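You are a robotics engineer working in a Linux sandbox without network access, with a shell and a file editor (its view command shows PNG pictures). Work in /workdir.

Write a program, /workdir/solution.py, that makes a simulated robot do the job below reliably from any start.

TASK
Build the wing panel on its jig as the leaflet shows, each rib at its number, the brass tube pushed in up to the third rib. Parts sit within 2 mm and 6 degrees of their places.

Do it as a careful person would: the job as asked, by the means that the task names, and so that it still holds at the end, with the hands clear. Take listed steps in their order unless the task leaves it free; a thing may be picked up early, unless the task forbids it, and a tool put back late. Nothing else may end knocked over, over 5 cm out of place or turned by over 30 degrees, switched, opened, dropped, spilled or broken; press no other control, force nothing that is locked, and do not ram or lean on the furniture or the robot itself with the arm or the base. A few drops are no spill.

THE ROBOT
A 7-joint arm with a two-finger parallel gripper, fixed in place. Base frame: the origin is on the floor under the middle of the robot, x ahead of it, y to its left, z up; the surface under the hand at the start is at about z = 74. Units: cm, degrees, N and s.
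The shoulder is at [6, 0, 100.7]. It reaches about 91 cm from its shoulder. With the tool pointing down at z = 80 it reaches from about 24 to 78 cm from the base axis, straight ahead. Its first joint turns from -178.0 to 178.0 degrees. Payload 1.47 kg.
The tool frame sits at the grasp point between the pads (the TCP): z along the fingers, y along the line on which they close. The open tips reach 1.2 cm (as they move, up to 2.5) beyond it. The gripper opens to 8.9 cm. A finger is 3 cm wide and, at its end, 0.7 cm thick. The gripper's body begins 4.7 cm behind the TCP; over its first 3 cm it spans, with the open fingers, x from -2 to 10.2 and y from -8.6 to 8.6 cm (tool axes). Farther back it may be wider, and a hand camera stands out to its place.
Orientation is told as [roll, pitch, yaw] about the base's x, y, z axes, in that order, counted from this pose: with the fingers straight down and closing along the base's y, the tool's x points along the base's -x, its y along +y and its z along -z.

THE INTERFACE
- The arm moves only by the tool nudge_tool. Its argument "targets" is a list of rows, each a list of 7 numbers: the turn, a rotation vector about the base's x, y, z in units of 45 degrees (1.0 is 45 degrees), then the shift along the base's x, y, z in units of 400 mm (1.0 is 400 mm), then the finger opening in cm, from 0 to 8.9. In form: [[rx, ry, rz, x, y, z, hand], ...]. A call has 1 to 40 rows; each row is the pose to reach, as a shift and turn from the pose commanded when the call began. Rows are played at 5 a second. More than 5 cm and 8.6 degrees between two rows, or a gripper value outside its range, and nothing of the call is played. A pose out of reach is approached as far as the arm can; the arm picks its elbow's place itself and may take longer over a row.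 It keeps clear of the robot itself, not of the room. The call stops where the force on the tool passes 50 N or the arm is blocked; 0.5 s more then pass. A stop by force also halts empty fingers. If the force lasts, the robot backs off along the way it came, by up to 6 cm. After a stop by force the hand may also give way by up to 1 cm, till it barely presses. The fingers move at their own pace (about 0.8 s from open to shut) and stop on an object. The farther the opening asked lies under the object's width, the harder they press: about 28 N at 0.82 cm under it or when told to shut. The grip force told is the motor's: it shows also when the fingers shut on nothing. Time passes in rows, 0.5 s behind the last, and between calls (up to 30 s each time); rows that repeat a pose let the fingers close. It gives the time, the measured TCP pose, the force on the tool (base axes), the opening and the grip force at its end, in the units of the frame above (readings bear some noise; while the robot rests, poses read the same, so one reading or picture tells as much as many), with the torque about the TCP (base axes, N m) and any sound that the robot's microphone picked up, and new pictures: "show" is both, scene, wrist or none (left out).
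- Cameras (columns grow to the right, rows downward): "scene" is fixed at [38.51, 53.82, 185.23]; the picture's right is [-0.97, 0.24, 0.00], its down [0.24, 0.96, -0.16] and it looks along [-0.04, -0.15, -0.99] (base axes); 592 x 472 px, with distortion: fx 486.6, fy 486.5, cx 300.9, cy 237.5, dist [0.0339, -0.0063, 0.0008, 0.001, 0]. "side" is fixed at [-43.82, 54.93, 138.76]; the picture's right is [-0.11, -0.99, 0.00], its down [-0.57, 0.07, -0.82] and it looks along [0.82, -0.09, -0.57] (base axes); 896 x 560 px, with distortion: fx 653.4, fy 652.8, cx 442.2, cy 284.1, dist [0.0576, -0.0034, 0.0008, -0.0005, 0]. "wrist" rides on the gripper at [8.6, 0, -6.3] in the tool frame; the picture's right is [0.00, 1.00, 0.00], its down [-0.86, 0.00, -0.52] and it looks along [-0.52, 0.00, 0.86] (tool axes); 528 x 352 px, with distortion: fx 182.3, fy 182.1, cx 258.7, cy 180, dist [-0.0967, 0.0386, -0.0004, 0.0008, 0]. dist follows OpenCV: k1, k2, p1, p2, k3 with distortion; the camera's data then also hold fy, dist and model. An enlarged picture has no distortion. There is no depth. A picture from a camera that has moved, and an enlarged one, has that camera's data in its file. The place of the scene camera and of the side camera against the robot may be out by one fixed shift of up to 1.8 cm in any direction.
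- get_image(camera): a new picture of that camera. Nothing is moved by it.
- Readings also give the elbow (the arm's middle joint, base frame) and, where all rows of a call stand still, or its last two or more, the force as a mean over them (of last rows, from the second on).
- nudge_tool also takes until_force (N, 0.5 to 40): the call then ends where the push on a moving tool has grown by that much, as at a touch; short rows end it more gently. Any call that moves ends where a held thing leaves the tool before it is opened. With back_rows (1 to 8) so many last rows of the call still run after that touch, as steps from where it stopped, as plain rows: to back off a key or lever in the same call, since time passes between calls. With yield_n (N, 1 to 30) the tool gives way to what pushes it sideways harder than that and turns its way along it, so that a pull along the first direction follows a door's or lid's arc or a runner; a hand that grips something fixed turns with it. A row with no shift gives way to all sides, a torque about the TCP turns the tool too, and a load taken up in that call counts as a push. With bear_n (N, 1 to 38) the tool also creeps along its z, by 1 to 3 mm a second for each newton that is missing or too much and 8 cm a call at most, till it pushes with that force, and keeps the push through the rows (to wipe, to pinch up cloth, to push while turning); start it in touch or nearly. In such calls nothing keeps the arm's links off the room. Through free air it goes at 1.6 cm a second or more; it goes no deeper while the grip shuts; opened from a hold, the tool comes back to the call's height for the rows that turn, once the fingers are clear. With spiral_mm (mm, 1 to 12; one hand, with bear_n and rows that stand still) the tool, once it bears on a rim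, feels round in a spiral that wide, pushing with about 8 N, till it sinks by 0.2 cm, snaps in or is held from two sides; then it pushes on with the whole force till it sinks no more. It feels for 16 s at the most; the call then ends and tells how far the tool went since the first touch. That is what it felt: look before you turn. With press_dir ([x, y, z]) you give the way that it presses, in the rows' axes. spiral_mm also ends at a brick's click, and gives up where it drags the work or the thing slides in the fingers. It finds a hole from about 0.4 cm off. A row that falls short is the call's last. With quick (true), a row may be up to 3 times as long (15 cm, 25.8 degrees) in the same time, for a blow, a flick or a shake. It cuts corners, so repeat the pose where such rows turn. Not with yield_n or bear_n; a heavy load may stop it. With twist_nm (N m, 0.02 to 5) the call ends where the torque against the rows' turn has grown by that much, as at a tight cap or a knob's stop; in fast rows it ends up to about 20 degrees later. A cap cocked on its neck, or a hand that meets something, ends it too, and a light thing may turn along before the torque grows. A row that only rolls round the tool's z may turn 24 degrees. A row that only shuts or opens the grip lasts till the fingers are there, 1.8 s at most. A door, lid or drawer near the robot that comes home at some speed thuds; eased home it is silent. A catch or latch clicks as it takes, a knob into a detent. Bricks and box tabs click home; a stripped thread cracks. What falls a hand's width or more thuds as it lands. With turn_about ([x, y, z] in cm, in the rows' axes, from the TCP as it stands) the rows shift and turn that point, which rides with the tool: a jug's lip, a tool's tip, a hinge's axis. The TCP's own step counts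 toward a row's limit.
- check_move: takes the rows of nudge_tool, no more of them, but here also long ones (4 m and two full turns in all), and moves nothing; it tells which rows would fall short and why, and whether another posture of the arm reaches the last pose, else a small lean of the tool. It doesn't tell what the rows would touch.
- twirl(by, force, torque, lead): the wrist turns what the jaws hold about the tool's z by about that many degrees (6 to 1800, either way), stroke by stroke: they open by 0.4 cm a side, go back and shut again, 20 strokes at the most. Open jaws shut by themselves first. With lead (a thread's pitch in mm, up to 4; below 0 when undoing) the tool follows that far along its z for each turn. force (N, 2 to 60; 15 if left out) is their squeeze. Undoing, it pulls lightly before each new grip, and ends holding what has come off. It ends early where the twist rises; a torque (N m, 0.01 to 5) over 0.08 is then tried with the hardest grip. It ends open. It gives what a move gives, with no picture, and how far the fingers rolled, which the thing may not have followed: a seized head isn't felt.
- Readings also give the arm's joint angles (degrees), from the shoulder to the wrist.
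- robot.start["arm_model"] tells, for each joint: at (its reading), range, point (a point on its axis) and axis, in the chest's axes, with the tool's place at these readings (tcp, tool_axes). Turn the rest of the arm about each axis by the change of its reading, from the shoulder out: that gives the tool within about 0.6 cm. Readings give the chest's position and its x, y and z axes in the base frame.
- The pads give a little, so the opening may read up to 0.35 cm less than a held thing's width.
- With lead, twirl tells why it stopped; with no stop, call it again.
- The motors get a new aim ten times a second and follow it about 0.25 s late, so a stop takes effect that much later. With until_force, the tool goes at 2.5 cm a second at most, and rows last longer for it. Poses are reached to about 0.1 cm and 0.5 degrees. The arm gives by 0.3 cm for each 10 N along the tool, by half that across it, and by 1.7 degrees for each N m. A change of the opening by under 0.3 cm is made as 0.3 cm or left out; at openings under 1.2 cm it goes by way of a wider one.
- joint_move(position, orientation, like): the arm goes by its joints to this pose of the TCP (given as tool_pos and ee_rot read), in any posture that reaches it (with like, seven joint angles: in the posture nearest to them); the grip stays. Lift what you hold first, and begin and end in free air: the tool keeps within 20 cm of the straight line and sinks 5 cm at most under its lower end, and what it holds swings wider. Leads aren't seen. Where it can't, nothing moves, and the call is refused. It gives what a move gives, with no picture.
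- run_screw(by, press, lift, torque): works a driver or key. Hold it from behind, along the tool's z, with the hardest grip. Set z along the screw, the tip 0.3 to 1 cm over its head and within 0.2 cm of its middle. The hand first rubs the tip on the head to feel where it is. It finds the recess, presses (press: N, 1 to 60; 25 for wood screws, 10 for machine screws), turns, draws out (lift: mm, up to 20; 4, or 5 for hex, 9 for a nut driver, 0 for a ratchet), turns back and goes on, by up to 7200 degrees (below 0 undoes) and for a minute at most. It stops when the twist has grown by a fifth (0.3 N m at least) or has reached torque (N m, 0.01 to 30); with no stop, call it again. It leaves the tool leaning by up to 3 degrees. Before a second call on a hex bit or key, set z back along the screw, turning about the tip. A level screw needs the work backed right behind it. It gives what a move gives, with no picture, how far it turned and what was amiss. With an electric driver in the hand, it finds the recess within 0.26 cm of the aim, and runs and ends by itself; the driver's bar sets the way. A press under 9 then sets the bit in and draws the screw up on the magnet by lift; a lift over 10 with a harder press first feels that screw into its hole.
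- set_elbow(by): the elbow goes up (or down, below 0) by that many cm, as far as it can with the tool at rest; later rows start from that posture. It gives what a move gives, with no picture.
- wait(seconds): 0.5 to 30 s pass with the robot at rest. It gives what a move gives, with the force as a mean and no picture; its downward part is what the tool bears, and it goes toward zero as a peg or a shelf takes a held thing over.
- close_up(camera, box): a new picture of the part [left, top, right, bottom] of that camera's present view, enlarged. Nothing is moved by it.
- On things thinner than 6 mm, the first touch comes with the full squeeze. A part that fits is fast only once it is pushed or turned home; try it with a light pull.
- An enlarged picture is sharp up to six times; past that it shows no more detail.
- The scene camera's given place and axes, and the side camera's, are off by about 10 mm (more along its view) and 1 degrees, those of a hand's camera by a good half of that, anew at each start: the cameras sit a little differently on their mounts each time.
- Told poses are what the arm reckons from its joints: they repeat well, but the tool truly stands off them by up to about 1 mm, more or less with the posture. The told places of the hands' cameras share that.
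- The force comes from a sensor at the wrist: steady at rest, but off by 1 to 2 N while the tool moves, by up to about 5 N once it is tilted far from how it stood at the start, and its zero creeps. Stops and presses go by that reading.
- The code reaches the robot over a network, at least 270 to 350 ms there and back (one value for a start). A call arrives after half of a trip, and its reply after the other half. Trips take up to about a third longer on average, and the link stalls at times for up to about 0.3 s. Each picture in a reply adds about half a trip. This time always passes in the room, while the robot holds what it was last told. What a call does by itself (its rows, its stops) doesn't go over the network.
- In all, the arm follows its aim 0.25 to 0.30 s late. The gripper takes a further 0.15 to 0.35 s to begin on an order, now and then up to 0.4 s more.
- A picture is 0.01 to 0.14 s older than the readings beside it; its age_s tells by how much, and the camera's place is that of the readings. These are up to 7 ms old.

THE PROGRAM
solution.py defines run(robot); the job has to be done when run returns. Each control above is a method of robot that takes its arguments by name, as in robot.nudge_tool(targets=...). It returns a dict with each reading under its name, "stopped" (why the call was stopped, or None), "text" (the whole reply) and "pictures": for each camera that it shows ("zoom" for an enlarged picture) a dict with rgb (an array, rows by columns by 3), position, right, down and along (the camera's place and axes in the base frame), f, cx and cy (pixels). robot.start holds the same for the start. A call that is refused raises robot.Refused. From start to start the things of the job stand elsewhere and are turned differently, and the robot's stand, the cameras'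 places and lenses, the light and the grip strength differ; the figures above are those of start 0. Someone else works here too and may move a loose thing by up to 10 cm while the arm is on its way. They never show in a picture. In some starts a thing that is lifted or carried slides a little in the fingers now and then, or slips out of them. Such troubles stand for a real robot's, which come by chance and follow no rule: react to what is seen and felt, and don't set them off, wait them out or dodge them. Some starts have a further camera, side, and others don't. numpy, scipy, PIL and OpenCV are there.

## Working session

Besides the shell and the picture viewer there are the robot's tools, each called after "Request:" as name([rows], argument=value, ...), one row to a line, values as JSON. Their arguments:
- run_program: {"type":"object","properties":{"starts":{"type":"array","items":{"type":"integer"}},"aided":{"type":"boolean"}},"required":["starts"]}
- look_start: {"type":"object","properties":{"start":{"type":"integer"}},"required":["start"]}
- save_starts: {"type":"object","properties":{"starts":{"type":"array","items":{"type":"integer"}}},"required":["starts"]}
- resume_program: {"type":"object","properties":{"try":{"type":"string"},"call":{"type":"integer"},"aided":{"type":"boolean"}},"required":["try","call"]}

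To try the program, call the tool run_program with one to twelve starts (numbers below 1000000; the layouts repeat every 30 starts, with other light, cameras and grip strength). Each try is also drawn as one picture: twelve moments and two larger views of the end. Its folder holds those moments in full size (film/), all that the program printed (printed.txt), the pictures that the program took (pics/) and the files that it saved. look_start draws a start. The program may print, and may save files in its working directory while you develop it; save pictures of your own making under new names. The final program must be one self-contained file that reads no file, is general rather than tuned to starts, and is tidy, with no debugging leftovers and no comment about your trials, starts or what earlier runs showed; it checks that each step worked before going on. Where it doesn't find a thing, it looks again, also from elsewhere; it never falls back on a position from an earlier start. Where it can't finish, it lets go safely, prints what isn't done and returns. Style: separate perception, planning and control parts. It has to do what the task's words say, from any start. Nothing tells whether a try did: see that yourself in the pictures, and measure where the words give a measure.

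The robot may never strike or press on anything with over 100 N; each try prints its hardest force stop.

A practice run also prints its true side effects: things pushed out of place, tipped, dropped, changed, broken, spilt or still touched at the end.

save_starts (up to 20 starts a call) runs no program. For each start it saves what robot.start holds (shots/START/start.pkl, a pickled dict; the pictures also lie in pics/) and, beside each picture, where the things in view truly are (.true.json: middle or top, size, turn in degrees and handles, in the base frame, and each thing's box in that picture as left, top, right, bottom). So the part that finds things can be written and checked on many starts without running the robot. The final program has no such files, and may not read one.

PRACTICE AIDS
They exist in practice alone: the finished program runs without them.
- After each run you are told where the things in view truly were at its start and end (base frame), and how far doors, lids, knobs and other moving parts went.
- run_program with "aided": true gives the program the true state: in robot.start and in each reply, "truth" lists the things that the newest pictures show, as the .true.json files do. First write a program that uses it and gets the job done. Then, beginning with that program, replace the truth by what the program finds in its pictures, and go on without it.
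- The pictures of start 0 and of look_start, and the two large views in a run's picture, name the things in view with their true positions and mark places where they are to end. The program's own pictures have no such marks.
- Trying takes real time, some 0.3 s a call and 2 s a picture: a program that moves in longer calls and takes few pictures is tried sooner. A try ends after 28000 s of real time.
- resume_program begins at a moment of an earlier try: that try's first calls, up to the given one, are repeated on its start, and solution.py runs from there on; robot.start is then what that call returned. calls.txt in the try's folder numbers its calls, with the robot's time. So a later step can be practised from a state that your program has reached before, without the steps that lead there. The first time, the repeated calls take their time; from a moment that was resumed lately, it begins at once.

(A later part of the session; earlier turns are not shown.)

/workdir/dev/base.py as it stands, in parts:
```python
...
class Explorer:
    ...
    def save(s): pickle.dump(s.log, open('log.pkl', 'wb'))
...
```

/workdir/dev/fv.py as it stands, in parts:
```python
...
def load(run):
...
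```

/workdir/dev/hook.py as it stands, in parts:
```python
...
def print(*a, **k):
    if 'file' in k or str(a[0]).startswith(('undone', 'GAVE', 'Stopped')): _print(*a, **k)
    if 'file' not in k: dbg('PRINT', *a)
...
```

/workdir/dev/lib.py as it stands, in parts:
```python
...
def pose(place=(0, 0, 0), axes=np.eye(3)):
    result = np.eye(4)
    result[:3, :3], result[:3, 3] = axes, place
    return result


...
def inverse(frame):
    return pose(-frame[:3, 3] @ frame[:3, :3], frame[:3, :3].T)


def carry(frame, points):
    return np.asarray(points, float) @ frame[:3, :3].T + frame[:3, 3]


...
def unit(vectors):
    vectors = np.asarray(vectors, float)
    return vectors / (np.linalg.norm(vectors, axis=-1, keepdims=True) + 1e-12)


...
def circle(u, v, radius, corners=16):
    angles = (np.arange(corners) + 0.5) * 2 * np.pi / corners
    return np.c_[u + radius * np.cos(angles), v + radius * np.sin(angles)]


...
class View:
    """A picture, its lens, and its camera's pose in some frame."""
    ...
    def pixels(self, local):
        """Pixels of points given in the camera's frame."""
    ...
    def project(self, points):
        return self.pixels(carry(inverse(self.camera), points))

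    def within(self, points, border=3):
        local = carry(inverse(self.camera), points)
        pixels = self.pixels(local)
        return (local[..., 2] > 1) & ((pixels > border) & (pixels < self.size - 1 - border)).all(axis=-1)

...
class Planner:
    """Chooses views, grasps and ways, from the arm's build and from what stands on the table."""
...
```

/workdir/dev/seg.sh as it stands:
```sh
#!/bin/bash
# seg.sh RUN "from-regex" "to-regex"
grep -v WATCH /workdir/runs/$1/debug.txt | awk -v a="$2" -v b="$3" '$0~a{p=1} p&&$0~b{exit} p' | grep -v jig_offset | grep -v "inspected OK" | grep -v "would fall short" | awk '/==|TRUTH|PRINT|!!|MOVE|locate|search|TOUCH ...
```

Request:
run_program(starts=[10,11,12,13,14,15])

```text
start 10: the program ran to its end; ended at 1768 s after 932 calls; force stops 0; side effects: none; picture: runs/025_start10/film.png
truly, at the start (base frame, cm): panel rib middle [55.6, 20.7, 77.3], turned -45.0 degrees; panel rib middle [11.9, 63.8, 77.3], turned -45.0 degrees; panel rib middle [4.3, 70.9, 77.3], turned -45.0 degrees; panel rib middle [62.2, 12.5, 77.3], turned -45.0 degrees; panel rib middle [14.8, 59.4, 77.3], turned -45.0 degrees; panel rib middle [58.0, 15.7, 77.3], turned -45.0 degrees; panel rib middle [6.9, 66.2, 77.3], turned -45.0 degrees; panel rib middle [50.1, 22.5, 77.3], turned -45.0 degrees; spruce spar middle [18.9, 27.4, 77.0], turned -45.0 degrees; spruce spar middle [21.1, 29.6, 77.0], turned -45.0 degrees; carbon stringer middle [23.3, 31.8, 76.9], turned -45.0 degrees; carbon stringer middle [25.5, 34.0, 76.9], turned -45.0 degrees; servo mount middle [48.2, 4.2, 76.0], turned 37.0 degrees; aileron servo middle [68.9, 11.5, 75.4], turned 71.0 degrees; joiner tube middle [-0.7, 53.0, 76.9], turned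 -45.0 degrees; wing board middle [29.7, 38.2, 75.5], turned -45.0 degrees
truly, at the end (base frame, cm): panel rib middle [23.7, 54.4, 79.3], turned -45.0 degrees; panel rib middle [26.6, 51.0, 79.3], turned -45.0 degrees; panel rib middle [29.5, 47.6, 79.3], turned -45.0 degrees; panel rib middle [32.4, 44.1, 79.3], turned -45.0 degrees; panel rib middle [35.4, 40.6, 79.3], turned -45.0 degrees; panel rib middle [38.2, 37.2, 79.3], turned -45.0 degrees; panel rib middle [41.2, 33.8, 79.3], turned -45.0 degrees; panel rib middle [44.1, 30.3, 79.3], turned -45.0 degrees; spruce spar middle [32.0, 40.5, 80.2], turned -45.0 degrees; spruce spar middle [32.0, 40.5, 78.4], turned -45.0 degrees; carbon stringer middle [29.8, 38.3, 79.8], turned -45.0 degrees; carbon stringer middle [35.0, 43.4, 79.3], turned -45.0 degrees; servo mount middle [33.5, 41.9, 79.0], turned -45.0 degrees; aileron servo middle [33.5, 41.9, 79.6], turned -45.0 degrees; joiner tube middle [21.8, 48.6, 79.1], turned -45.0 degrees; wing jig middle [34.3, 42.8, 77.1], turned -45.0 degrees
undone: []

start 11: the program ran to its end; ended at 1712 s after 868 calls; force stops 0; side effects: none; picture: runs/025_start11/film.png
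truly, at the start (base frame, cm): panel rib middle [53.9, -9.7, 77.3], turned -90.0 degrees; panel rib middle [53.6, 51.7, 77.3], turned -90.0 degrees; panel rib middle [53.2, 62.1, 77.3], turned -90.0 degrees; panel rib middle [52.8, -20.1, 77.3], turned -90.0 degrees; panel rib middle [52.5, 46.5, 77.3], turned -90.0 degrees; panel rib middle [52.1, -14.9, 77.3], turned -90.0 degrees; panel rib middle [51.7, 56.9, 77.3], turned -90.0 degrees; panel rib middle [51.3, -4.5, 77.3], turned -90.0 degrees; spruce spar middle [32.8, 21.0, 77.0], turned -90.0 degrees; spruce spar middle [35.9, 21.0, 77.0], turned -90.0 degrees; carbon stringer middle [39.0, 21.0, 76.9], turned -90.0 degrees; carbon stringer middle [42.1, 21.0, 76.9], turned -90.0 degrees; servo mount middle [38.5, -26.7, 75.0], turned 29.0 degrees; aileron servo middle [49.4, -25.8, 75.4], turned -57.0 degrees; joiner tube middle [37.0, 53.0, 76.9], turned -90.0 degrees; parts box middle [31.2, -58.6, 106.0], turned -174.0 degrees
truly, at the end (base frame, cm): panel rib middle [55.3, 36.7, 79.3], turned -90.0 degrees; panel rib middle [54.9, 32.2, 79.3], turned -90.0 degrees; panel rib middle [54.5, 27.7, 79.3], turned -90.0 degrees; panel rib middle [54.1, 23.2, 79.3], turned -90.0 degrees; panel rib middle [53.8, 18.7, 79.3], turned -90.0 degrees; panel rib middle [53.4, 14.2, 79.3], turned -90.0 degrees; panel rib middle [53.0, 9.7, 79.3], turned -90.0 degrees; panel rib middle [52.6, 5.2, 79.3], turned -90.0 degrees; spruce spar middle [51.3, 20.8, 80.2], turned -90.0 degrees; spruce spar middle [51.3, 21.0, 78.4], turned -90.0 degrees; carbon stringer middle [48.2, 21.0, 79.8], turned -90.0 degrees; carbon stringer middle [55.5, 21.0, 79.3], turned -90.0 degrees; servo mount middle [53.4, 20.9,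 79.0], turned -90.0 degrees; aileron servo middle [53.4, 20.9, 79.6], turned -91.0 degrees; joiner tube middle [49.8, 33.9, 79.1], turned -90.0 degrees; wing jig middle [54.5, 21.0, 77.1], turned -90.0 degrees
undone: []

start 12: the program ran to its end; ended at 3483 s after 1840 calls; force stops 0; side effects: none; picture: runs/025_start12/film.png
truly, at the start (base frame, cm): panel rib middle [48.5, 27.8, 77.3], turned -45.0 degrees; panel rib middle [4.8, 70.9, 77.3], turned -45.0 degrees; panel rib middle [-2.8, 78.0, 77.3], turned -45.0 degrees; panel rib middle [55.1, 19.6, 77.3], turned -45.0 degrees; panel rib middle [7.7, 66.4, 77.3], turned -45.0 degrees; panel rib middle [50.9, 22.8, 77.3], turned -45.0 degrees; panel rib middle [-0.2, 73.3, 77.3], turned -45.0 degrees; panel rib middle [43.0, 29.6, 77.3], turned -45.0 degrees; spruce spar middle [11.9, 34.5, 77.0], turned -45.0 degrees; spruce spar middle [14.1, 36.7, 77.0], turned -45.0 degrees; carbon stringer middle [16.3, 38.9, 76.9], turned -45.0 degrees; carbon stringer middle [18.4, 41.1, 76.9], turned -45.0 degrees; servo mount middle [44.5, 14.4, 76.0], turned 148.0 degrees; aileron servo middle [50.1, 5.3, 75.4], turned -67.0 degrees; joiner tube middle [-7.8, 60.1, 76.9], turned -45.0 degrees; wing board middle [22.6, 45.3, 75.5], turned -45.0 degrees
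truly, at the end (base frame, cm): panel rib middle [16.6, 61.4, 79.3], turned -45.0 degrees; panel rib middle [19.5, 58.0, 79.3], turned -45.0 degrees; panel rib middle [22.4, 54.6, 79.3], turned -45.0 degrees; panel rib middle [25.3, 51.2, 79.3], turned -45.0 degrees; panel rib middle [28.2, 47.7, 79.3], turned -45.0 degrees; panel rib middle [31.1, 44.3, 79.3], turned -45.0 degrees; panel rib middle [34.1, 40.8, 79.3], turned -45.0 degrees; panel rib middle [37.0, 37.4, 79.3], turned -45.0 degrees; spruce spar middle [24.9, 47.6, 80.2], turned -45.0 degrees; spruce spar middle [24.9, 47.6, 78.4], turned -45.0 degrees; carbon stringer middle [22.7, 45.3, 79.8], turned -45.0 degrees; carbon stringer middle [27.9, 50.5, 79.3], turned 135.0 degrees; servo mount middle [26.4, 49.0, 79.0], turned 135.0 degrees; aileron servo middle [26.3, 49.0, 79.6], turned -45.0 degrees; joiner tube middle [14.6, 55.5, 79.1], turned -45.0 degrees; wing jig middle [27.2, 49.8, 77.1], turned -45.0 degrees
undone: []

start 13: the program ran to its end; ended at 1551 s after 820 calls; force stops 0; side effects: none; picture: runs/025_start13/film.png
truly, at the start (base frame, cm): panel rib middle [48.5, 27.8, 77.3], turned -45.0 degrees; panel rib middle [4.8, 70.9, 77.3], turned -45.0 degrees; panel rib middle [-2.8, 78.0, 77.3], turned -45.0 degrees; panel rib middle [55.1, 19.6, 77.3], turned -45.0 degrees; panel rib middle [7.7, 66.4, 77.3], turned -45.0 degrees; panel rib middle [50.9, 22.8, 77.3], turned -45.0 degrees; panel rib middle [-0.2, 73.3, 77.3], turned -45.0 degrees; panel rib middle [43.0, 29.6, 77.3], turned -45.0 degrees; spruce spar middle [11.9, 34.5, 77.0], turned -45.0 degrees; spruce spar middle [14.1, 36.7, 77.0], turned -45.0 degrees; carbon stringer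 middle [16.3, 38.9, 76.9], turned -45.0 degrees; carbon stringer middle [18.4, 41.1, 76.9], turned -45.0 degrees; servo mount middle [59.1, 29.4, 76.0], turned -92.0 degrees; aileron servo middle [59.1, 12.0, 75.4], turned 158.0 degrees; joiner tube middle [-7.8, 60.1, 76.9], turned -45.0 degrees; wing jig middle [27.2, 49.9, 77.1], turned -45.0 degrees
truly, at the end (base frame, cm): panel rib middle [16.7, 61.5, 79.3], turned -45.0 degrees; panel rib middle [19.5, 58.0, 79.3], turned -45.0 degrees; panel rib middle [22.4, 54.6, 79.3], turned -45.0 degrees; panel rib middle [25.3, 51.2, 79.3], turned -45.0 degrees; panel rib middle [28.3, 47.7, 79.3], turned -45.0 degrees; panel rib middle [31.2, 44.3, 79.3], turned -45.0 degrees; panel rib middle [34.1, 40.9, 79.3], turned -45.0 degrees; panel rib middle [37.1, 37.4, 79.3], turned -45.0 degrees; spruce spar middle [24.9, 47.7, 80.2], turned -45.0 degrees; spruce spar middle [25.0, 47.6, 78.4], turned -45.0 degrees; carbon stringer middle [22.8, 45.4, 79.8], turned -45.0 degrees; carbon stringer middle [27.9, 50.6, 79.3], turned -45.0 degrees; servo mount middle [26.5, 49.1, 79.0], turned -45.0 degrees; aileron servo middle [26.5, 49.1, 79.6], turned -45.0 degrees; joiner tube middle [14.7, 55.6, 79.1], turned -46.0 degrees; wing jig middle [27.2, 49.9, 77.1], turned -45.0 degrees
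undone: []

start 14: the program ran to its end; ended at 1322 s after 681 calls; force stops 0; side effects: none; picture: runs/025_start14/film.png
truly, at the start (base frame, cm): panel rib middle [59.1, 31.3, 77.3], turned -45.0 degrees; panel rib middle [15.5, 74.4, 77.3], turned -45.0 degrees; panel rib middle [7.8, 81.5, 77.3], turned -45.0 degrees; panel rib middle [65.7, 23.2, 77.3], turned -45.0 degrees; panel rib middle [18.3, 70.0, 77.3], turned -45.0 degrees; panel rib middle [61.5, 26.3, 77.3], turned -45.0 degrees; panel rib middle [10.5, 76.8, 77.3], turned -45.0 degrees; panel rib middle [53.6, 33.1, 77.3], turned -45.0 degrees; spruce spar middle [22.5, 38.0, 77.0], turned -45.0 degrees; spruce spar middle [24.7, 40.2, 77.0], turned -45.0 degrees; carbon stringer middle [26.9, 42.4, 76.9], turned -45.0 degrees; carbon stringer middle [29.1, 44.6, 76.9], turned -45.0 degrees; servo mount middle [39.0, 26.6, 76.0], turned 175.0 degrees; aileron servo middle [46.0, 25.0, 76.9], turned 180.0 degrees; joiner tube middle [2.8, 63.6, 76.9], turned -45.0 degrees; wing board middle [33.2, 48.8, 75.5], turned -45.0 degrees
truly, at the end (base frame, cm): panel rib middle [27.2, 65.0, 79.3], turned -45.0 degrees; panel rib middle [30.2, 61.6, 79.3], turned -45.0 degrees; panel rib middle [33.1, 58.2, 79.3], turned -45.0 degrees; panel rib middle [36.0, 54.7, 79.3], turned -45.0 degrees; panel rib middle [38.9, 51.2, 79.3], turned -45.0 degrees; panel rib middle [41.8, 47.8, 79.3], turned -45.0 degrees; panel rib middle [44.7, 44.4, 79.3], turned -45.0 degrees; panel rib middle [47.6, 40.9, 79.3], turned -45.0 degrees; spruce spar middle [35.5, 51.2, 80.2], turned -45.0 degrees; spruce spar middle [35.5, 51.2, 78.4], turned -45.0 degrees; carbon stringer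 middle [33.3, 49.0, 79.8], turned -45.0 degrees; carbon stringer middle [38.6, 54.0, 79.3], turned -45.0 degrees; servo mount middle [37.1, 52.6, 79.0], turned 135.0 degrees; aileron servo middle [37.1, 52.6, 79.6], turned -45.0 degrees; joiner tube middle [25.3, 59.2, 79.1], turned -45.0 degrees; wing jig middle [37.8, 53.4, 77.1], turned -45.0 degrees
undone: []

start 15: the program ran to its end; ended at 1372 s after 738 calls; force stops 0; side effects: none; picture: runs/025_start15/film.png
truly, at the start (base frame, cm): panel rib middle [48.9, -14.7, 77.3], turned -90.0 degrees; panel rib middle [48.6, 46.7, 77.3], turned -90.0 degrees; panel rib middle [48.2, 57.1, 77.3], turned -90.0 degrees; panel rib middle [47.8, -25.1, 77.3], turned -90.0 degrees; panel rib middle [47.5, 41.5, 77.3], turned -90.0 degrees; panel rib middle [47.1, -19.9, 77.3], turned -90.0 degrees; panel rib middle [46.7, 51.9, 77.3], turned -90.0 degrees; panel rib middle [46.3, -9.5, 77.3], turned -90.0 degrees; spruce spar middle [27.8, 16.0, 77.0], turned -90.0 degrees; spruce spar middle [30.9, 16.0, 77.0], turned -90.0 degrees; carbon stringer middle [34.0, 16.0, 76.9], turned -90.0 degrees; carbon stringer middle [37.1, 16.0, 76.9], turned -90.0 degrees; servo mount middle [37.5, -12.7, 76.0], turned 93.0 degrees; aileron servo middle [36.8, -20.4, 76.9], turned -106.0 degrees; joiner tube middle [32.0, 48.0, 76.9], turned -90.0 degrees; wing jig middle [49.5, 16.0, 77.1], turned -90.0 degrees
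truly, at the end (base frame, cm): panel rib middle [50.3, 31.7, 79.3], turned -90.0 degrees; panel rib middle [49.9, 27.3, 79.3], turned -90.0 degrees; panel rib middle [49.5, 22.8, 79.3], turned -90.0 degrees; panel rib middle [49.1, 18.3, 79.3], turned -90.0 degrees; panel rib middle [48.7, 13.7, 79.3], turned -90.0 degrees; panel rib middle [48.3, 9.3, 79.3], turned -90.0 degrees; panel rib middle [47.9, 4.7, 79.3], turned -90.0 degrees; panel rib middle [47.6, 0.3, 79.3], turned -90.0 degrees; spruce spar middle [46.3, 16.0, 80.2], turned -90.0 degrees; spruce spar middle [46.3, 16.0, 78.4], turned -90.0 degrees; carbon stringer middle [43.2, 15.9, 79.8], turned -90.0 degrees; carbon stringer middle [50.5, 16.1, 79.3], turned -90.0 degrees; servo mount middle [48.3, 15.9, 79.0], turned 90.0 degrees; aileron servo middle [48.3, 15.9, 79.6], turned -90.0 degrees; joiner tube middle [44.7, 28.9, 79.1], turned -90.0 degrees; wing jig middle [49.5, 16.0, 77.1], turned -90.0 degrees
undone: []
```

```bash
cd /workdir
for s in 10 11 12 13 14 15; do echo "--- $s"; grep -E "PRINT|SLOTTED" runs/025_start$s/debug.txt | cut -c1-110 | tr '\n' ';'; echo; done
```

```text
--- 10
[932] PRINT undone: [];
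--- 11
[361] PRINT servo mount: the arm was stopped on its way;[425] PRINT servo mount: the fingers missed it;[868] PRINT undone: [];
--- 12
[505] PRINT rear stringer: the fingers met something;[726] PRINT rear stringer: it is no longer where it was;[861] PRINT rear stringer: the fingers met something;[1142] PRINT rear stringer: no way was found to take hold of it;[1218] PRINT rear stringer: the fingers met something;[1476] PRINT joiner tube: it did not go through the holes;[1840] PRINT undone: [];
--- 13
[820] PRINT undone: [];
--- 14
[141]   SLOTTED True;[681] PRINT undone: [];
--- 15
[511] PRINT joiner tube: it is not in line with the hole;[738] PRINT undone: [];
```

```bash
cd /workdir; for s in 10 11 12 13 14 15; do echo "--- $s"; grep -E "MOVE" runs/025_start$s/debug.txt | sed -E 's/ from.*//; s/ to \[.*//; s/MOVE //; s/rib //; s/servo mount/mount/; s/stringer/str/' | tr '\n' ';'; echo; done
```

```text
--- 10
[62] lower spar seat;[96] W1 seat;[124] W2 seat;[152] W3 seat;[178] W4 seat;[205] W5 seat;[232] W6 seat;[260] W7 seat;[288] W8 seat;[363] mount lay;[389] mount seat;[433] servo lay;[459] servo seat;[487] rear str seat;[519] front str seat;[553] upper spar seat;[587] upper spar seat;[648] joiner tube thread;[739] upper spar lay;[794] W2 straighten;[839] upper spar seat;
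--- 11
[79] lower spar seat;[113] W1 seat;[139] W2 seat;[167] W3 seat;[195] W4 seat;[223] W5 seat;[250] W6 seat;[277] W7 seat;[305] W8 seat;[360] mount lay;[362] mount lay;[387] mount lay;[414] mount seat;[440] mount seat;[467] servo lay;[493] servo seat;[522] rear str seat;[556] front str seat;[590] front str seat;[651] upper spar seat;[685] joiner tube thread;[776] W1 straighten;
--- 12
[76] lower spar seat;[116] lower spar seat;[163] W1 seat;[191] W2 seat;[219] W3 seat;[246] W4 seat;[274] W5 seat;[301] W6 seat;[329] W7 seat;[357] W8 seat;[411] mount seat;[436] servo seat;[461] rear str seat;[495] rear str seat;[540] rear str seat;[601] rear str seat;[664] rear str seat;[723] rear str lay;[761] rear str lay;[817] rear str seat;[851] rear str seat;[896] rear str seat;[959] rear str seat;[1048] rear str lay;[1149] rear str lay;[1177] rear str seat;[1210] rear str seat;[1253] rear str seat;[1312] front str seat;[1346] upper spar seat;[1380] joiner tube lay;[1410] joiner tube lay;[1436] joiner tube thread;[1543] upper spar lay;[1597] front str lay;[1653] front str seat;[1687] upper spar seat;[1721] joiner tube thread;
--- 13
[62] lower spar seat;[96] W1 seat;[124] W2 seat;[152] W3 seat;[180] W4 seat;[206] W5 seat;[234] W6 seat;[261] W7 seat;[289] W8 seat;[346] mount lay;[375] mount seat;[417] servo seat;[451] rear str seat;[483] rear str seat;[544] front str seat;[578] upper spar seat;[612] joiner tube thread;[704] W1 straighten;
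--- 14
[55] lower spar seat;[89] W1 seat;[117] W2 seat;[150] W3 seat;[178] W4 seat;[204] W5 seat;[232] W6 seat;[260] W7 seat;[288] W8 seat;[343] mount seat;[370] servo seat;[397] rear str seat;[431] front str seat;[463] upper spar seat;[497] joiner tube thread;[577] W1 straighten;
--- 15
[55] lower spar seat;[90] W1 seat;[118] W2 seat;[146] W3 seat;[171] W4 seat;[199] W5 seat;[227] W6 seat;[253] W7 seat;[280] W8 seat;[335] mount seat;[362] servo seat;[388] rear str seat;[421] front str seat;[455] upper spar seat;[489] joiner tube thread;[554] joiner tube thread;[646] W2 straighten;
```

View /workdir/runs/025_start11/film.png

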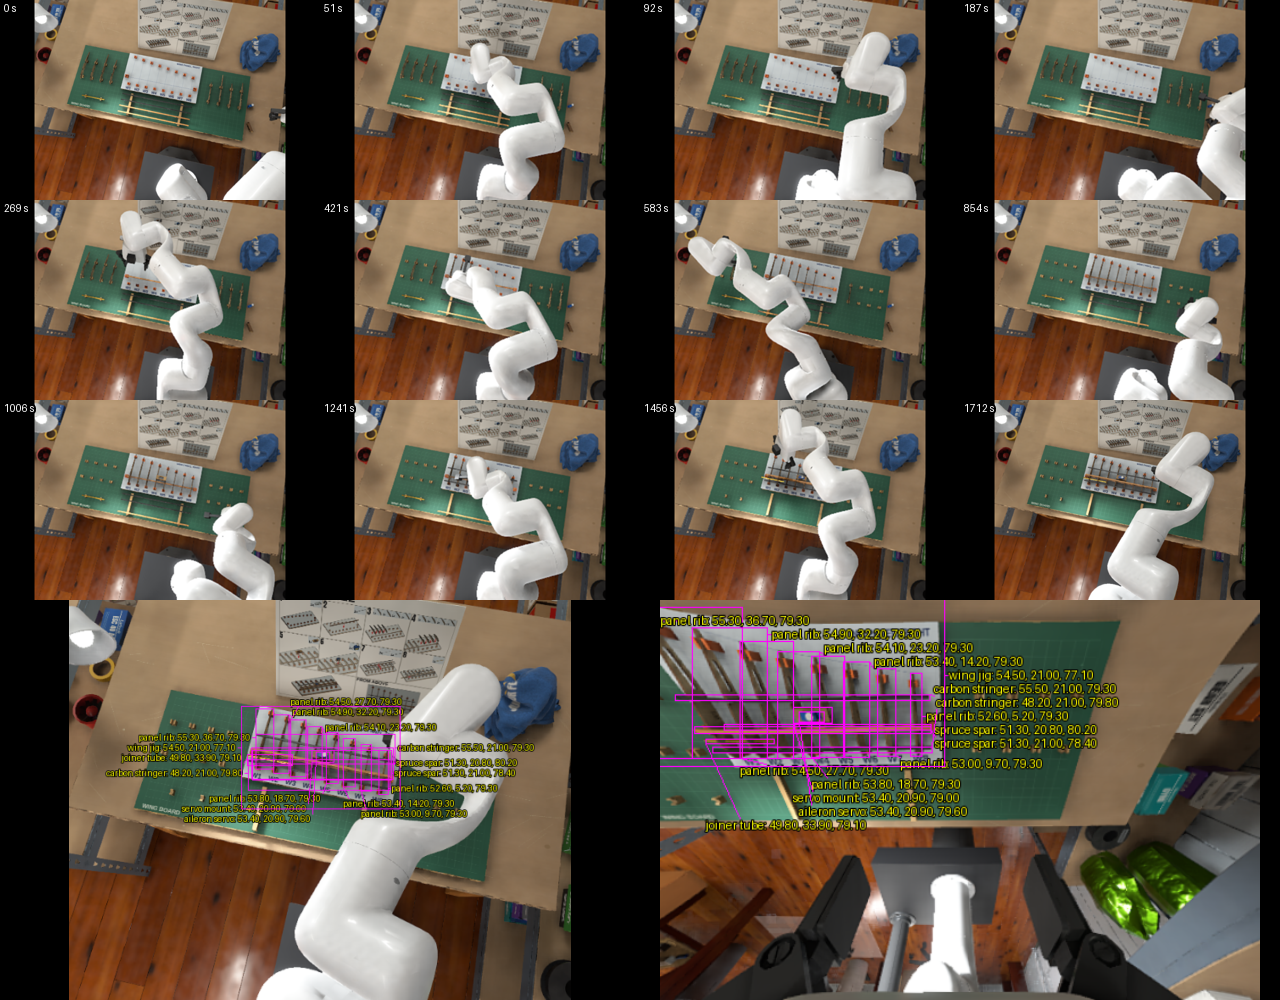

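```bash
cd /workdir; W=190 dev/seg.sh 025_start11 "== servo mount step 2" "== servo step 1" | head -40; grep -E "fit#.* (wide|ends)/inspect|inspect" runs/025_start11/debug.txt | grep -E "upper spar|stringer|lower spar" | sed -E 's/ +/ /g' | cut -c1-120 | tail -42
```

```text
[359] == servo mount step 2 clock 718.4 joints [-63. 28. 80. 121. -32. 58. -85.]
[360] MOVE servo mount lay to [33. 13. 0.8 -0. 0. -61.4] from [47.6 -9.5 -0.5 -80.5 47.7 -47.9] grip [0. -1.6 2.1] hd -151 tilt [-30. 54. 0.] op 6.5
[361] !! stopped in row 14: the arm was blocked; the commanded pose is now the measured one
[361] PRINT servo mount: the arm was stopped on its way
[361] == servo mount step 3 clock 728.3 joints [-81. 69. 61. 70. -20. 118. -137.]
[362] MOVE servo mount lay to [32.8 -9.8 1. -49. 94.2 -94.2] from [47.6 -9.5 -0.5 -80.5 47.7 -47.9] grip [0. -2.3 0.] hd 119 tilt [0. -0. 0.] op 1.7
[378] move TOUCH at [32.9 -9.77 3.3] togo [-0.05 0.02 -0.96] f [0.6 0. 0.3] w 1.09
[386] fit#93 locate servo mount guess [32.9 -9.8 1. 82.5 42.7 42.5] -> [33. -9.8 1. 82.3 42.6 42.6] t 6.2
[386] == servo mount step 4 clock 780.8 joints [-96. -46. 75. 148. 53. 61. 30.]
[387] MOVE servo mount lay to [33. -10. 0.9 0. 0. 54.6] from [33. -9.8 1. 82.3 42.6 42.6] grip [-0. 1.6 2.1] hd 145 tilt [36. 50. 0.] op 6.5
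[404] move TOUCH at [31.64 -8.98 2.73] togo [0.04 -0.08 -0.78] f [0. -0.5 0.2] w 5.18
[413] fit#95 locate servo mount guess [33. -9.9 0.6 0.4 0.2 55.] -> [32.9 -9.9 0.5 -0.1 -0. 54.9] t 6.3
[413] == servo mount step 5 clock 846.6 joints [-20. -12. 0. 152. 0. 40. 70.]
[414] MOVE servo mount seat from [32.9 -9.9 0.5 -0.1 -0. 54.9] grip [0. 0. 2.5] hd 55 tilt [-0. -0. 0.] op 3.3
[425] PRINT servo mount: the fingers missed it
[425] == servo mount step 6 clock 874.1 joints [-14. -8. -7. 155. -2. 34. 16.]
[432] fit#97 locate servo mount guess [32.9 -9.9 0.5 0.1 -0.2 54.9] -> [28.2 -12.8 0.5 -0. -0.3 61.9] t 6.2
[439] fit#98 locate servo mount guess [28.2 -12.8 0.5 -0. -0.3 61.9] -> [28.2 -12.8 0.5 0. -0.1 61.7] t 5.7
[440] MOVE servo mount seat from [28.2 -12.8 0.5 0. -0.1 61.7] grip [0. 0. 2.5] hd 62 tilt [0. -0. 0.] op 3.3
[458] move TOUCH at [-0.05 5.41 6.05] togo [0.1 -0.03 -0.97] f [0.1 -0.4 0.] w 1.98
[112] fit#24 wide/inspect lower spar d [-0. -0.01 -0.02 -0. -0.15 -0.07] m 0.75 1022
[359] fit#82 wide/inspect lower spar d [ 0. 0.01 0. 0. -0.12 0.14] m 0.82 2153
[555] fit#120 wide/inspect rear stringer d [-0. 0.02 0.01 -0. 0.01 -0.09] m 0.71 980
[589] fit#129 wide/inspect rear stringer d [ 0. 0.08 -0.13 0. -0.8 -0.36] m 0.73 992
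[623] fit#138 wide/inspect rear stringer d [ 0. -0.05 0.01 0. 0.01 0.02] m 0.71 1024
[650] fit#149 wide/inspect lower spar d [ 0. -0.03 -0.01 0. -0.12 0.05] m 0.8 1985
[650] fit#162 wide/inspect rear stringer d [ 0. -0.05 0. 0. -0.03 0.04] m 0.77 2933
[650] fit#164 wide/inspect rear stringer d [-0. -0.02 0.01 -0. 0. 0.03] m 0.81 2465
[684] fit#173 wide/inspect lower spar d [-0. -0.02 -0.02 -0. -0.15 -0.23] m 0.72 1039
[757] fit#192 wide/inspect lower spar d [-0. -0. -0.02 -0. -0.1 -0.05] m 0.74 1751
[757] fit#205 wide/inspect rear stringer d [-0. 0.01 0.01 -0. -0.01 -0.26] m 0.76 2934
[757] fit#207 wide/inspect rear stringer d [ 0. 0.04 0.01 0. 0.02 -0.23] m 0.81 2474
[757] fit#209 wide/inspect lower spar d [ 0. -0. -0.03 0. 0. -0.28] m 0.81 2813
[769] fit#215 wide/inspect lower spar d [ 0. 0. -0.02 -0. -0.09 -0.35] m 0.72 1034
[821] fit#232 wide/inspect lower spar d [ 0. -0.01 -0.02 0. -0.13 -0.01] m 0.77 1741
[821] fit#246 wide/inspect rear stringer d [-0. 0.01 0. 0. -0.03 -0.23] m 0.77 2951
[821] fit#248 wide/inspect rear stringer d [ 0. 0.04 0.02 0. -0.06 -0.21] m 0.83 2466
[821] fit#250 wide/inspect lower spar d [ 0. -0.01 -0.03 -0. -0.09 -0.26] m 0.82 2804
[867] fit#265 wide/inspect lower spar d [ 0. -0.01 -0.02 0. -0.08 -0.04] m 0.75 1746
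[867] fit#279 wide/inspect rear stringer d [-0. 0.01 0. -0. -0. -0.26] m 0.76 2929
[867] fit#281 wide/inspect rear stringer d [ 0. 0.04 0.01 0. 0.02 -0.23] m 0.81 2452
[867] fit#283 wide/inspect lower spar d [ 0. -0.01 -0.04 0. -0. -0.28] m 0.81 2802
```

```bash
cd /workdir; sed -n 358,363p runs/025_start11/calls.txt | cut -c1-400; ls runs/025_start11/film; grep -n "^\[36[01]\]" runs/025_start11/debug.txt | cut -c1-220; python3 - <<'E'
import pickle,numpy as np
np.set_printoptions(precision=1,suppress=True)
d=pickle.load(open('runs/025_start11/cp_9_3.pkl','rb')); print(d['last']['text']); print(d['board'])
s=pickle.load(open('runs/025_start11/cp_cal.pkl','rb'))['start']; print(s['arm_model']['range'], s['chest position'])
E
ls runs/025_start11/pics | head -5
```

```text
358 718.7 s close_up
359 719.2 s get_image
360 724.6 s check_move
361 728.3 s nudge_tool
362 728.9 s check_move
363 732.9 s nudge_tool
00_0s.png
01_51s.png
02_92s.png
03_187s.png
04_269s.png
05_421s.png
06_583s.png
07_854s.png
08_1006s.png
09_1241s.png
10_1456s.png
11_1712s.png
126:[360] MOVE servo mount lay to [ 33.   13.    0.8  -0.    0.  -61.4] from [ 47.6  -9.5  -0.5 -80.5  47.7 -47.9] grip [ 0.  -1.6  2.1] hd -151 tilt [-30.  54.   0.] op 6.5
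127:[361]   !! stopped in row 14: the arm was blocked; the commanded pose is now the measured one
128:[361] PRINT servo mount: the arm was stopped on its way
129:[361] == servo mount step 3 clock 728.3 cpu 82 joints [ -81.   69.   61.   70.  -20.  118. -137.]
clock: 728.3
tool_pos: [39.85, -27.14, 85.15]
ee_rot: [1.3, 59.5, -60.4]
wrist_force: [-0.7, -0.5, -1.9]
ft_torque: [0.26, 0.05, -0.12]
grip_width: 8.9
finger_force: 0.0
joint angles: [-80.9, 68.8, 60.6, 69.6, -19.5, 118.4, -136.7]
elbow: [14.98, -27.19, 108.89]
joints allow a turn about the tool's z of: [360.0, -60.0]
the wrist leant on something, up to 16 N
chest position: [0.01, 0.01, 100.69]
chest axes: [[1.0, 0.0, 0.0], [0.0, 1.0, -0.0001], [0.0, 0.0001, 1.0]]
stops so far: 1
stopped in row 14: the arm was blocked; the commanded pose is now the measured one
[[-0.   1.   0.  48. ]
 [-1.  -0.   0.  21. ]
 [ 0.   0.   1.  75.5]
 [ 0.   0.   0.   1. ]]
[[-175.0, 175.0], [-116.0, 118.0], [-175.0, 175.0], [-3.0, 181.0], [-175.0, 175.0], [-95.0, 178.0], [-175.0, 175.0]] [0.01, -0.0, 100.69]
000_scene.json
000_scene.png
000_side.json
000_side.png
000_wrist.json
```

Request:
look_start(start=11)

```text
clock: 0.0
tool_pos: [38.05, -26.31, 108.76]
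ee_rot: [-0.1, 0.0, 0.0]
wrist_force: [0.0, 0.0, 0.0]
ft_torque: [0.0, 0.0, 0.0]
grip_width: 8.9
finger_force: 0.0
joint angles: [-36.6, -12.3, -2.4, 110.2, -0.6, 82.1, 141.1]
elbow: [5.01, 0.51, 130.38]
chest position: [0.01, -0.0, 100.69]
chest axes: [[1.0, -0.0004, 0.0], [0.0004, 1.0, 0.0], [0.0, 0.0, 1.0]]
pictures: runs/026_start11/pics/000_scene.png, runs/026_start11/pics/000_wrist.png, runs/026_start11/pics/000_side.png
```

```bash
cd /workdir; python3 - <<'E'
from PIL import Image
a=[Image.open(f'runs/026_start11/pics/000_{k}.png') for k in ('scene','side','wrist')]
W=Image.new('RGB',(1500,920)); W.paste(a[1],(0,0)); W.paste(a[0],(900,0)); W.paste(a[2],(0,565)); W.save('v/m.png')
E
grep -rhoE "the [a-z ]+ (leant|touched|struck|bumped|met)[^;]*" runs/*/debug.txt | sort | uniq -c; grep -l blocked runs/*/debug.txt
```

```text
      7 the fingers met something
runs/025_start11/debug.txt
```

View /workdir/v/m.png

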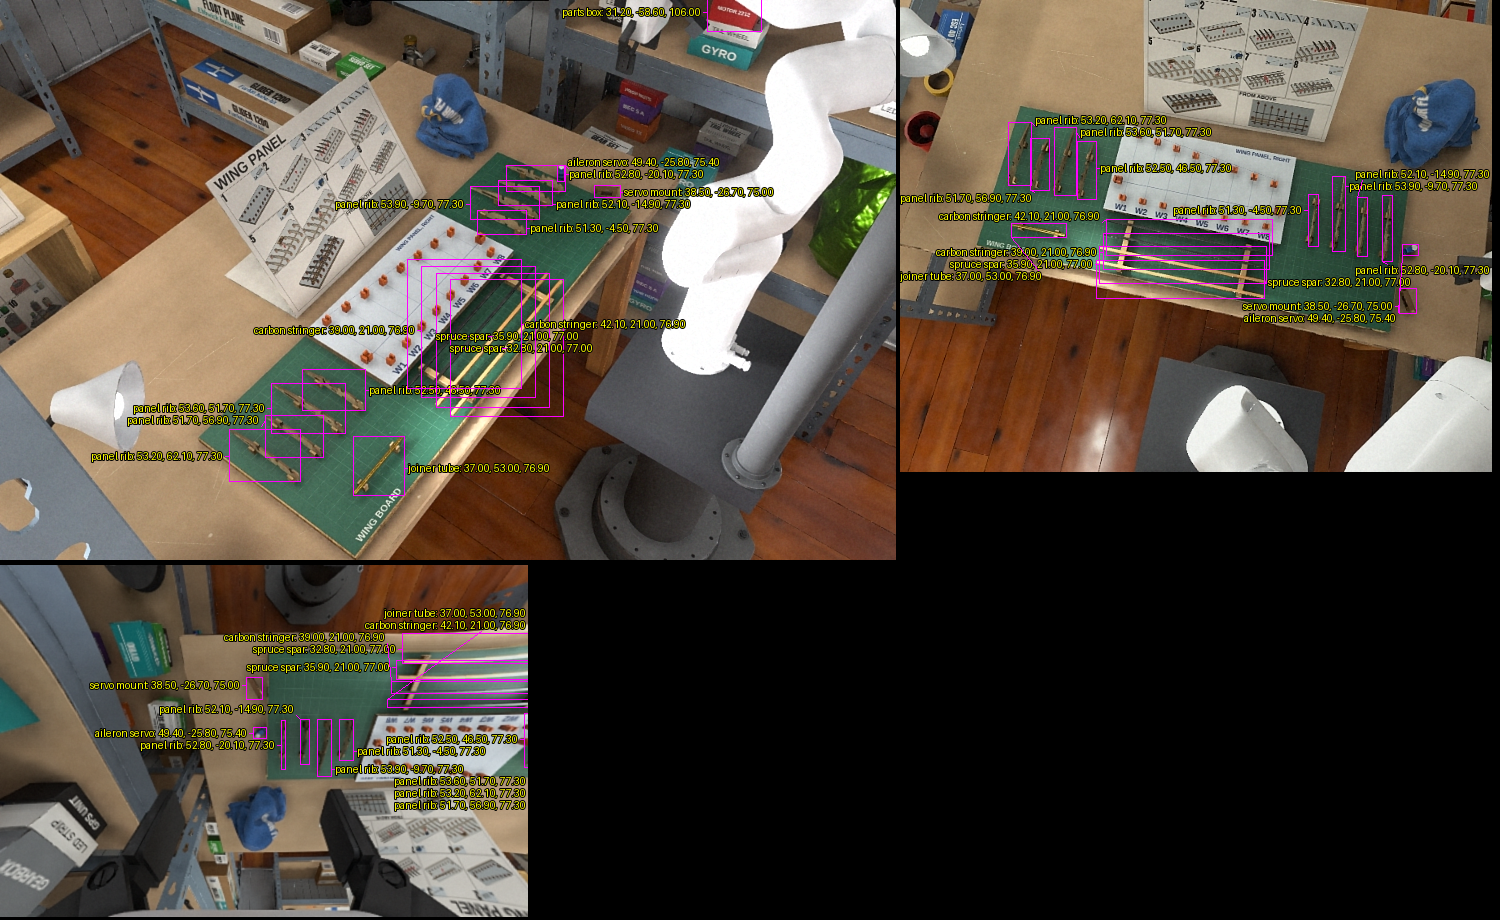

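```bash
cd /workdir; cat > dev/w1.py <<'E'
import sys; sys.path.insert(0,'/workdir/dev')
from lib import *
import pickle
np.set_printoptions(precision=1,suppress=True)
def views(run):
    d=pickle.load(open(f'/workdir/runs/{run}/cp_cal.pkl','rb')); B=d['board']; out={}
    for k,p in d['start']['pictures'].items():
        v=View(p); v.camera=inverse(B)@v.told; out[k]=v
    return out,d
def ray(v,px):
    f=least_squares(lambda q:v.pixels(np.r_[q,1.])-px,(np.array(px)-v.centre)/v.focal).x
    return v.camera[:3,3],unit(v.camera[:3,:3]@np.r_[f,1])
def tri(*pairs):
    R=[ray(v,p) for v,p in pairs]; W=[np.eye(3)-np.outer(d,d) for _,d in R]
    x=np.linalg.solve(sum(W),sum(w@o for w,(o,_) in zip(W,R))); return x,[np.linalg.norm(w@(x-o)).round(1) for w,(o,_) in zip(W,R)]
def at(v,px,axis,val):
    o,d=ray(v,px); return o+d*(val-o[axis])/d[axis]
if __name__=='__main__':
    ims=[]
    for run in sys.argv[1:]:
        V,d=views(run); print(run,list(V),'shoulder',carry(inverse(d['board']),np.array([6,0,100.7])))
        m=d['start']['arm_model']; p=Planner(m,[]); print(p.hand_length,p.wrist_offset,p.span)
        for k,v in V.items(): print(k,v.camera[:3,3]); cv2.imwrite(f'/workdir/v/{run}_{k}.png',cv2.resize(v.image[...,::-1],None,fx=1.6,fy=1.6))
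E
python3 dev/w1.py 025_start11 025_start10 025_start12 025_start15
```

```text
025_start11 ['scene', 'wrist', 'side'] shoulder [ 21.  -41.9  25.2]
24.684356 7.59963703440658 64.8742003083315
scene [  7.7 -29.5 108.7]
wrist [ 47.3 -18.5  39.7]
side [-71.9 -53.2 111. ]
025_start10 ['scene', 'wrist', 'side'] shoulder [ 10.3 -43.7  25.3]
24.678556000000004 7.606984100136466 64.88411324276056
scene [ 20.5 -24.4 107.1]
wrist [-23.9 -16.4  39.2]
side [-58.5 -38.2  79.4]
025_start12 ['scene', 'wrist', 'side'] shoulder [ 20.3 -43.7  25.2]
24.674937000000003 7.600172191837892 64.87302247091172
scene [ -9.5 -38.6 141.6]
wrist [  1.3 -16.2  32.9]
side [-54.3 -62.2  65.5]
025_start15 ['scene', 'wrist', 'side'] shoulder [ 16.  -37.   25.2]
24.684271 7.6044665848889075 64.87081995162865
scene [  8.1  -4.3 107.6]
wrist [-6.1 -8.5 32.5]
side [-60.2 -22.5  83.3][ WARN:0@0.869] global loadsave.cpp:1063 imwrite_ Unsupported depth image for selected encoder is fallbacked to CV_8U.
```

View /workdir/v/025_start11_side.png

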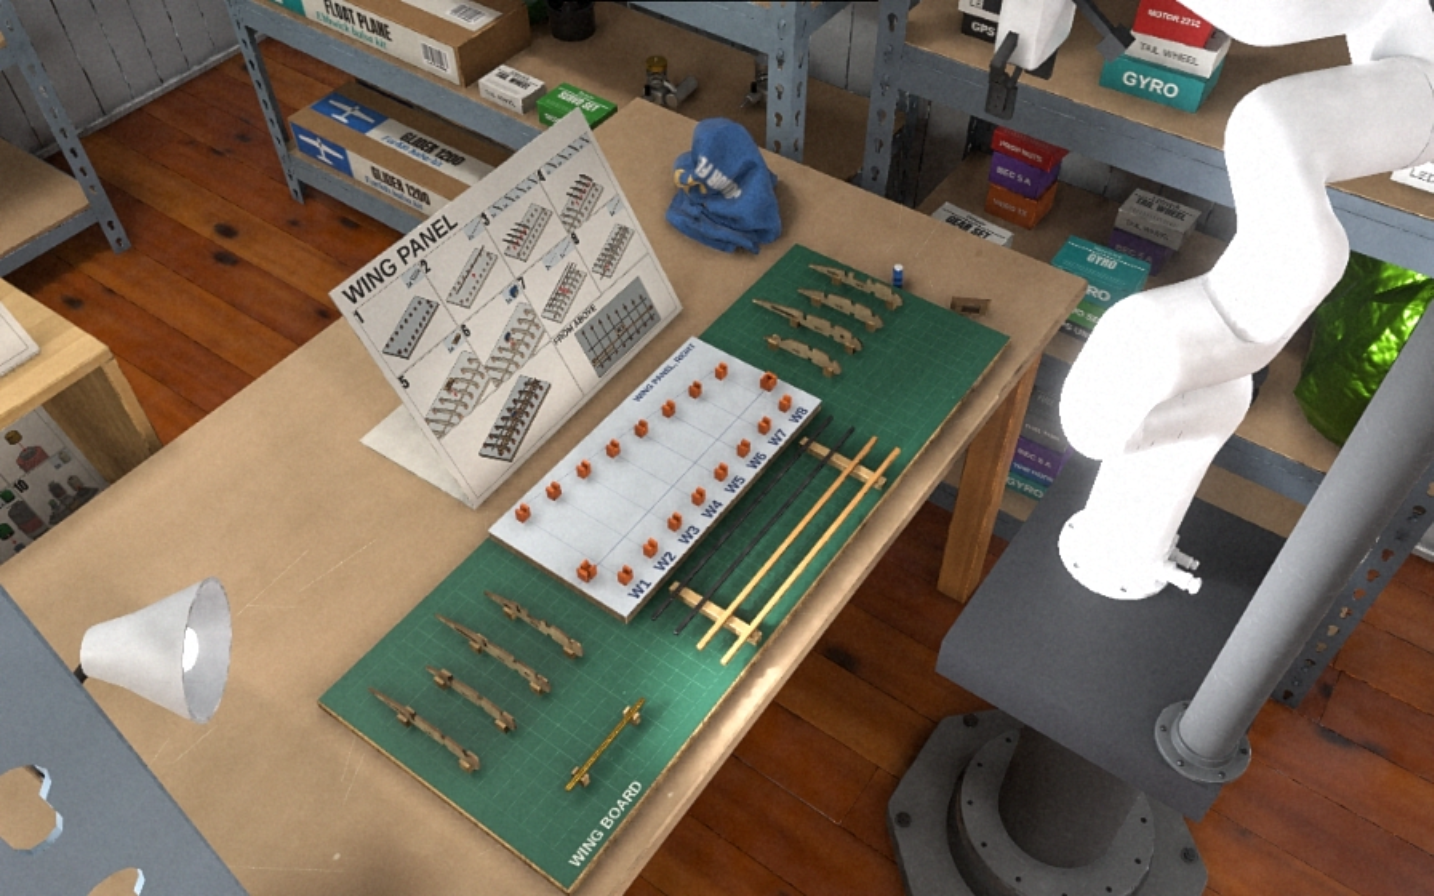

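View /workdir/v/025_start12_side.png

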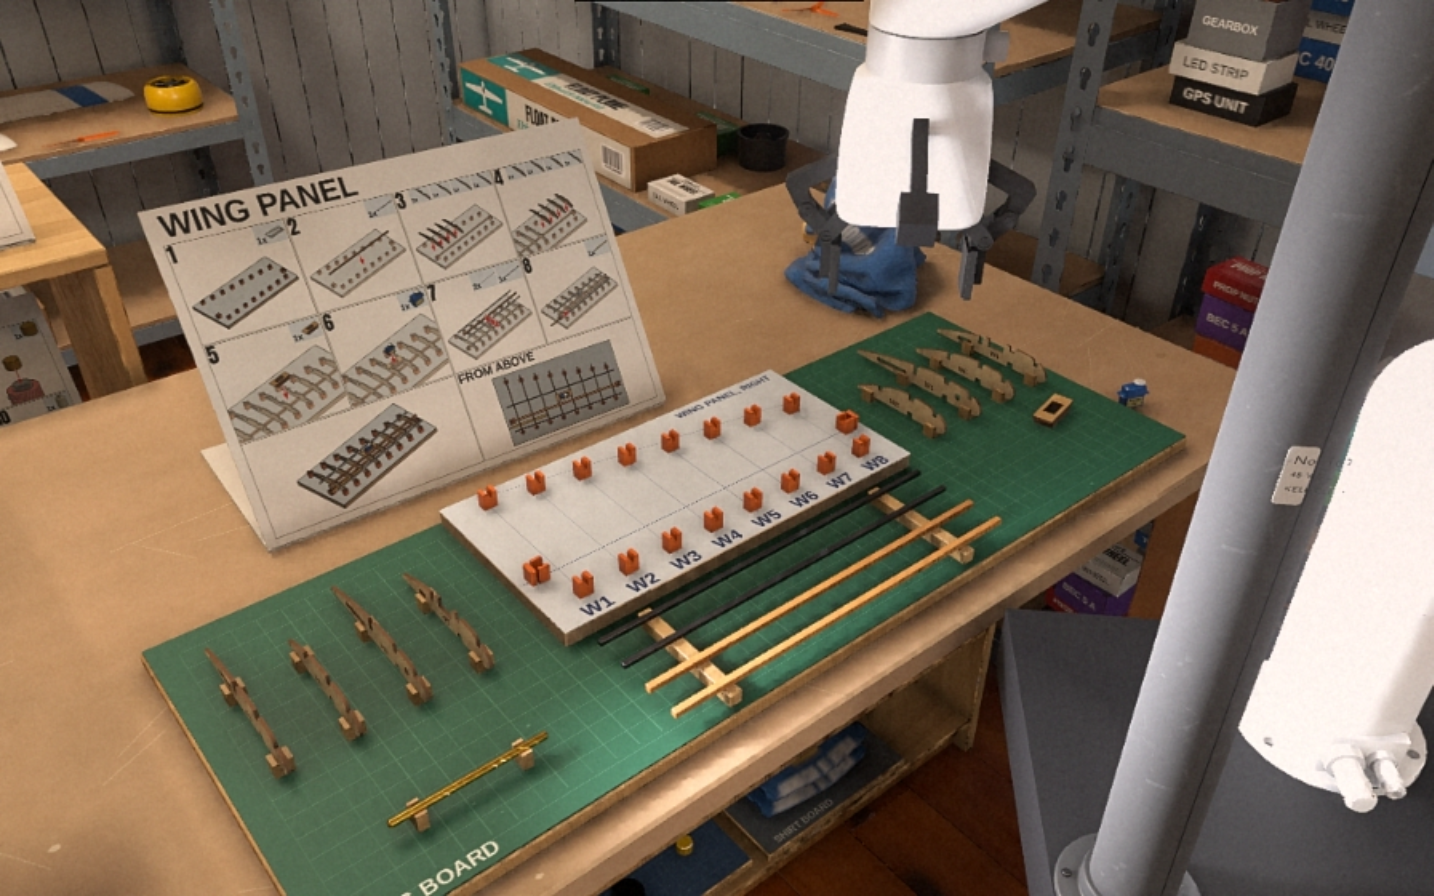

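```bash
cd /workdir; cat > dev/w2.py <<'E'
from w1 import *
A,_=views('025_start11'); B,_=views('025_start12')
s=lambda *p:np.array(p)/1.6
x,e=tri((A['side'],s(903,45)),(B['side'],s(1092,108))); print('shelf corner',x,e)
for p in ((903,45),(1220,148),(1400,210)): print(at(A['side'],s(*p),2,x[2]))
for p in ((1092,108),(1295,165)): print(at(B['side'],s(*p),2,x[2]))
print('lamp mouth',tri((A['side'],s(208,650)),(A['scene'],np.array((32,45.)))))
print('bench corner',at(A['side'],s(1085,283),2,-1.5),at(A['side'],s(635,100),2,-1.5))
# the arm at the block
d=pickle.load(open('/workdir/runs/025_start11/cp_9_3.pkl','rb')); l=d['last']
ax=Rotation.from_euler("xyz", l["ee_rot"], degrees=True).as_matrix() @ np.diag([-1.0, 1.0, -1.0]); T=inverse(d['board'])@pose(l['tool_pos'],ax)
print('flange',carry(T,(0,0,-24.7)),'elbow',carry(inverse(d['board']),l['elbow']))
E
cd dev; python3 w2.py; cd ..; ls shots 2>/dev/null | head -3; grep -ho '"name": "[a-z ]*"' shots/*/*.true.json shots/*/*/*.true.json 2>/dev/null | sort | uniq -c
```

```text
shelf corner [74.6 18.8 18.7] [np.float64(1.9), np.float64(1.9)]
[77.1 18.2 18.7]
[ 78.1 -28.8  18.7]
[ 77.5 -51.4  18.7]
[71.3 18.7 18.7]
[71.8 -6.6 18.7]
lamp mouth (array([-52. ,  14.2,  25.5]), [np.float64(1.8), np.float64(1.8)])
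bench corner [ 67.6 -19.8  -1.5] [67.6 62.1 -1.5]
flange [66.9  2.  22.2] elbow [ 48.2 -32.9  33.4]
0
1
2
     30 "name": "aileron servo"
     60 "name": "carbon stringer"
     30 "name": "joiner tube"
    240 "name": "panel rib"
      6 "name": "parts box"
     30 "name": "servo mount"
     60 "name": "spruce spar"
     18 "name": "wing board"
      3 "name": "wing jig"
```

```bash
cd /workdir; cat > dev/w3.py <<'E'
from w1 import *
import glob
ims=[]
lamp=np.array([-52,14.2,25.5])
for run in sys.argv[1:]:
    V,d=views(run); v=V['scene']; im=np.ascontiguousarray(v.image.astype(np.uint8))
    def line(a,b,c):
        P=np.linspace(a,b,30); P=P[v.within(P,-200)]
        if len(P)>1: cv2.polylines(im,[v.project(P).astype(np.int32)],False,c,1)
    for X in (-67.6,67.6): line((X,-19,-1.5),(X,62,-1.5),(255,0,0))
    line((-67.6,-19,-1.5),(67.6,-19,-1.5),(255,0,0))
    line((72,-60,18.7),(72,18,18.7),(0,0,255))
    cv2.circle(im,tuple(int(x) for x in v.project(lamp)),4,(255,0,255),-1)
    ims.append(cv2.resize(im,(500,400)))
while len(ims)%3: ims.append(0*ims[0])
cv2.imwrite('/workdir/v/m.png',np.vstack([np.hstack(ims[k:k+3]) for k in range(0,len(ims),3)])[...,::-1])
E
cd dev; python3 w3.py 025_start1{0,1,2,3,4,5} 023_start6{0,1,2}
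```

```text
(no output)
```

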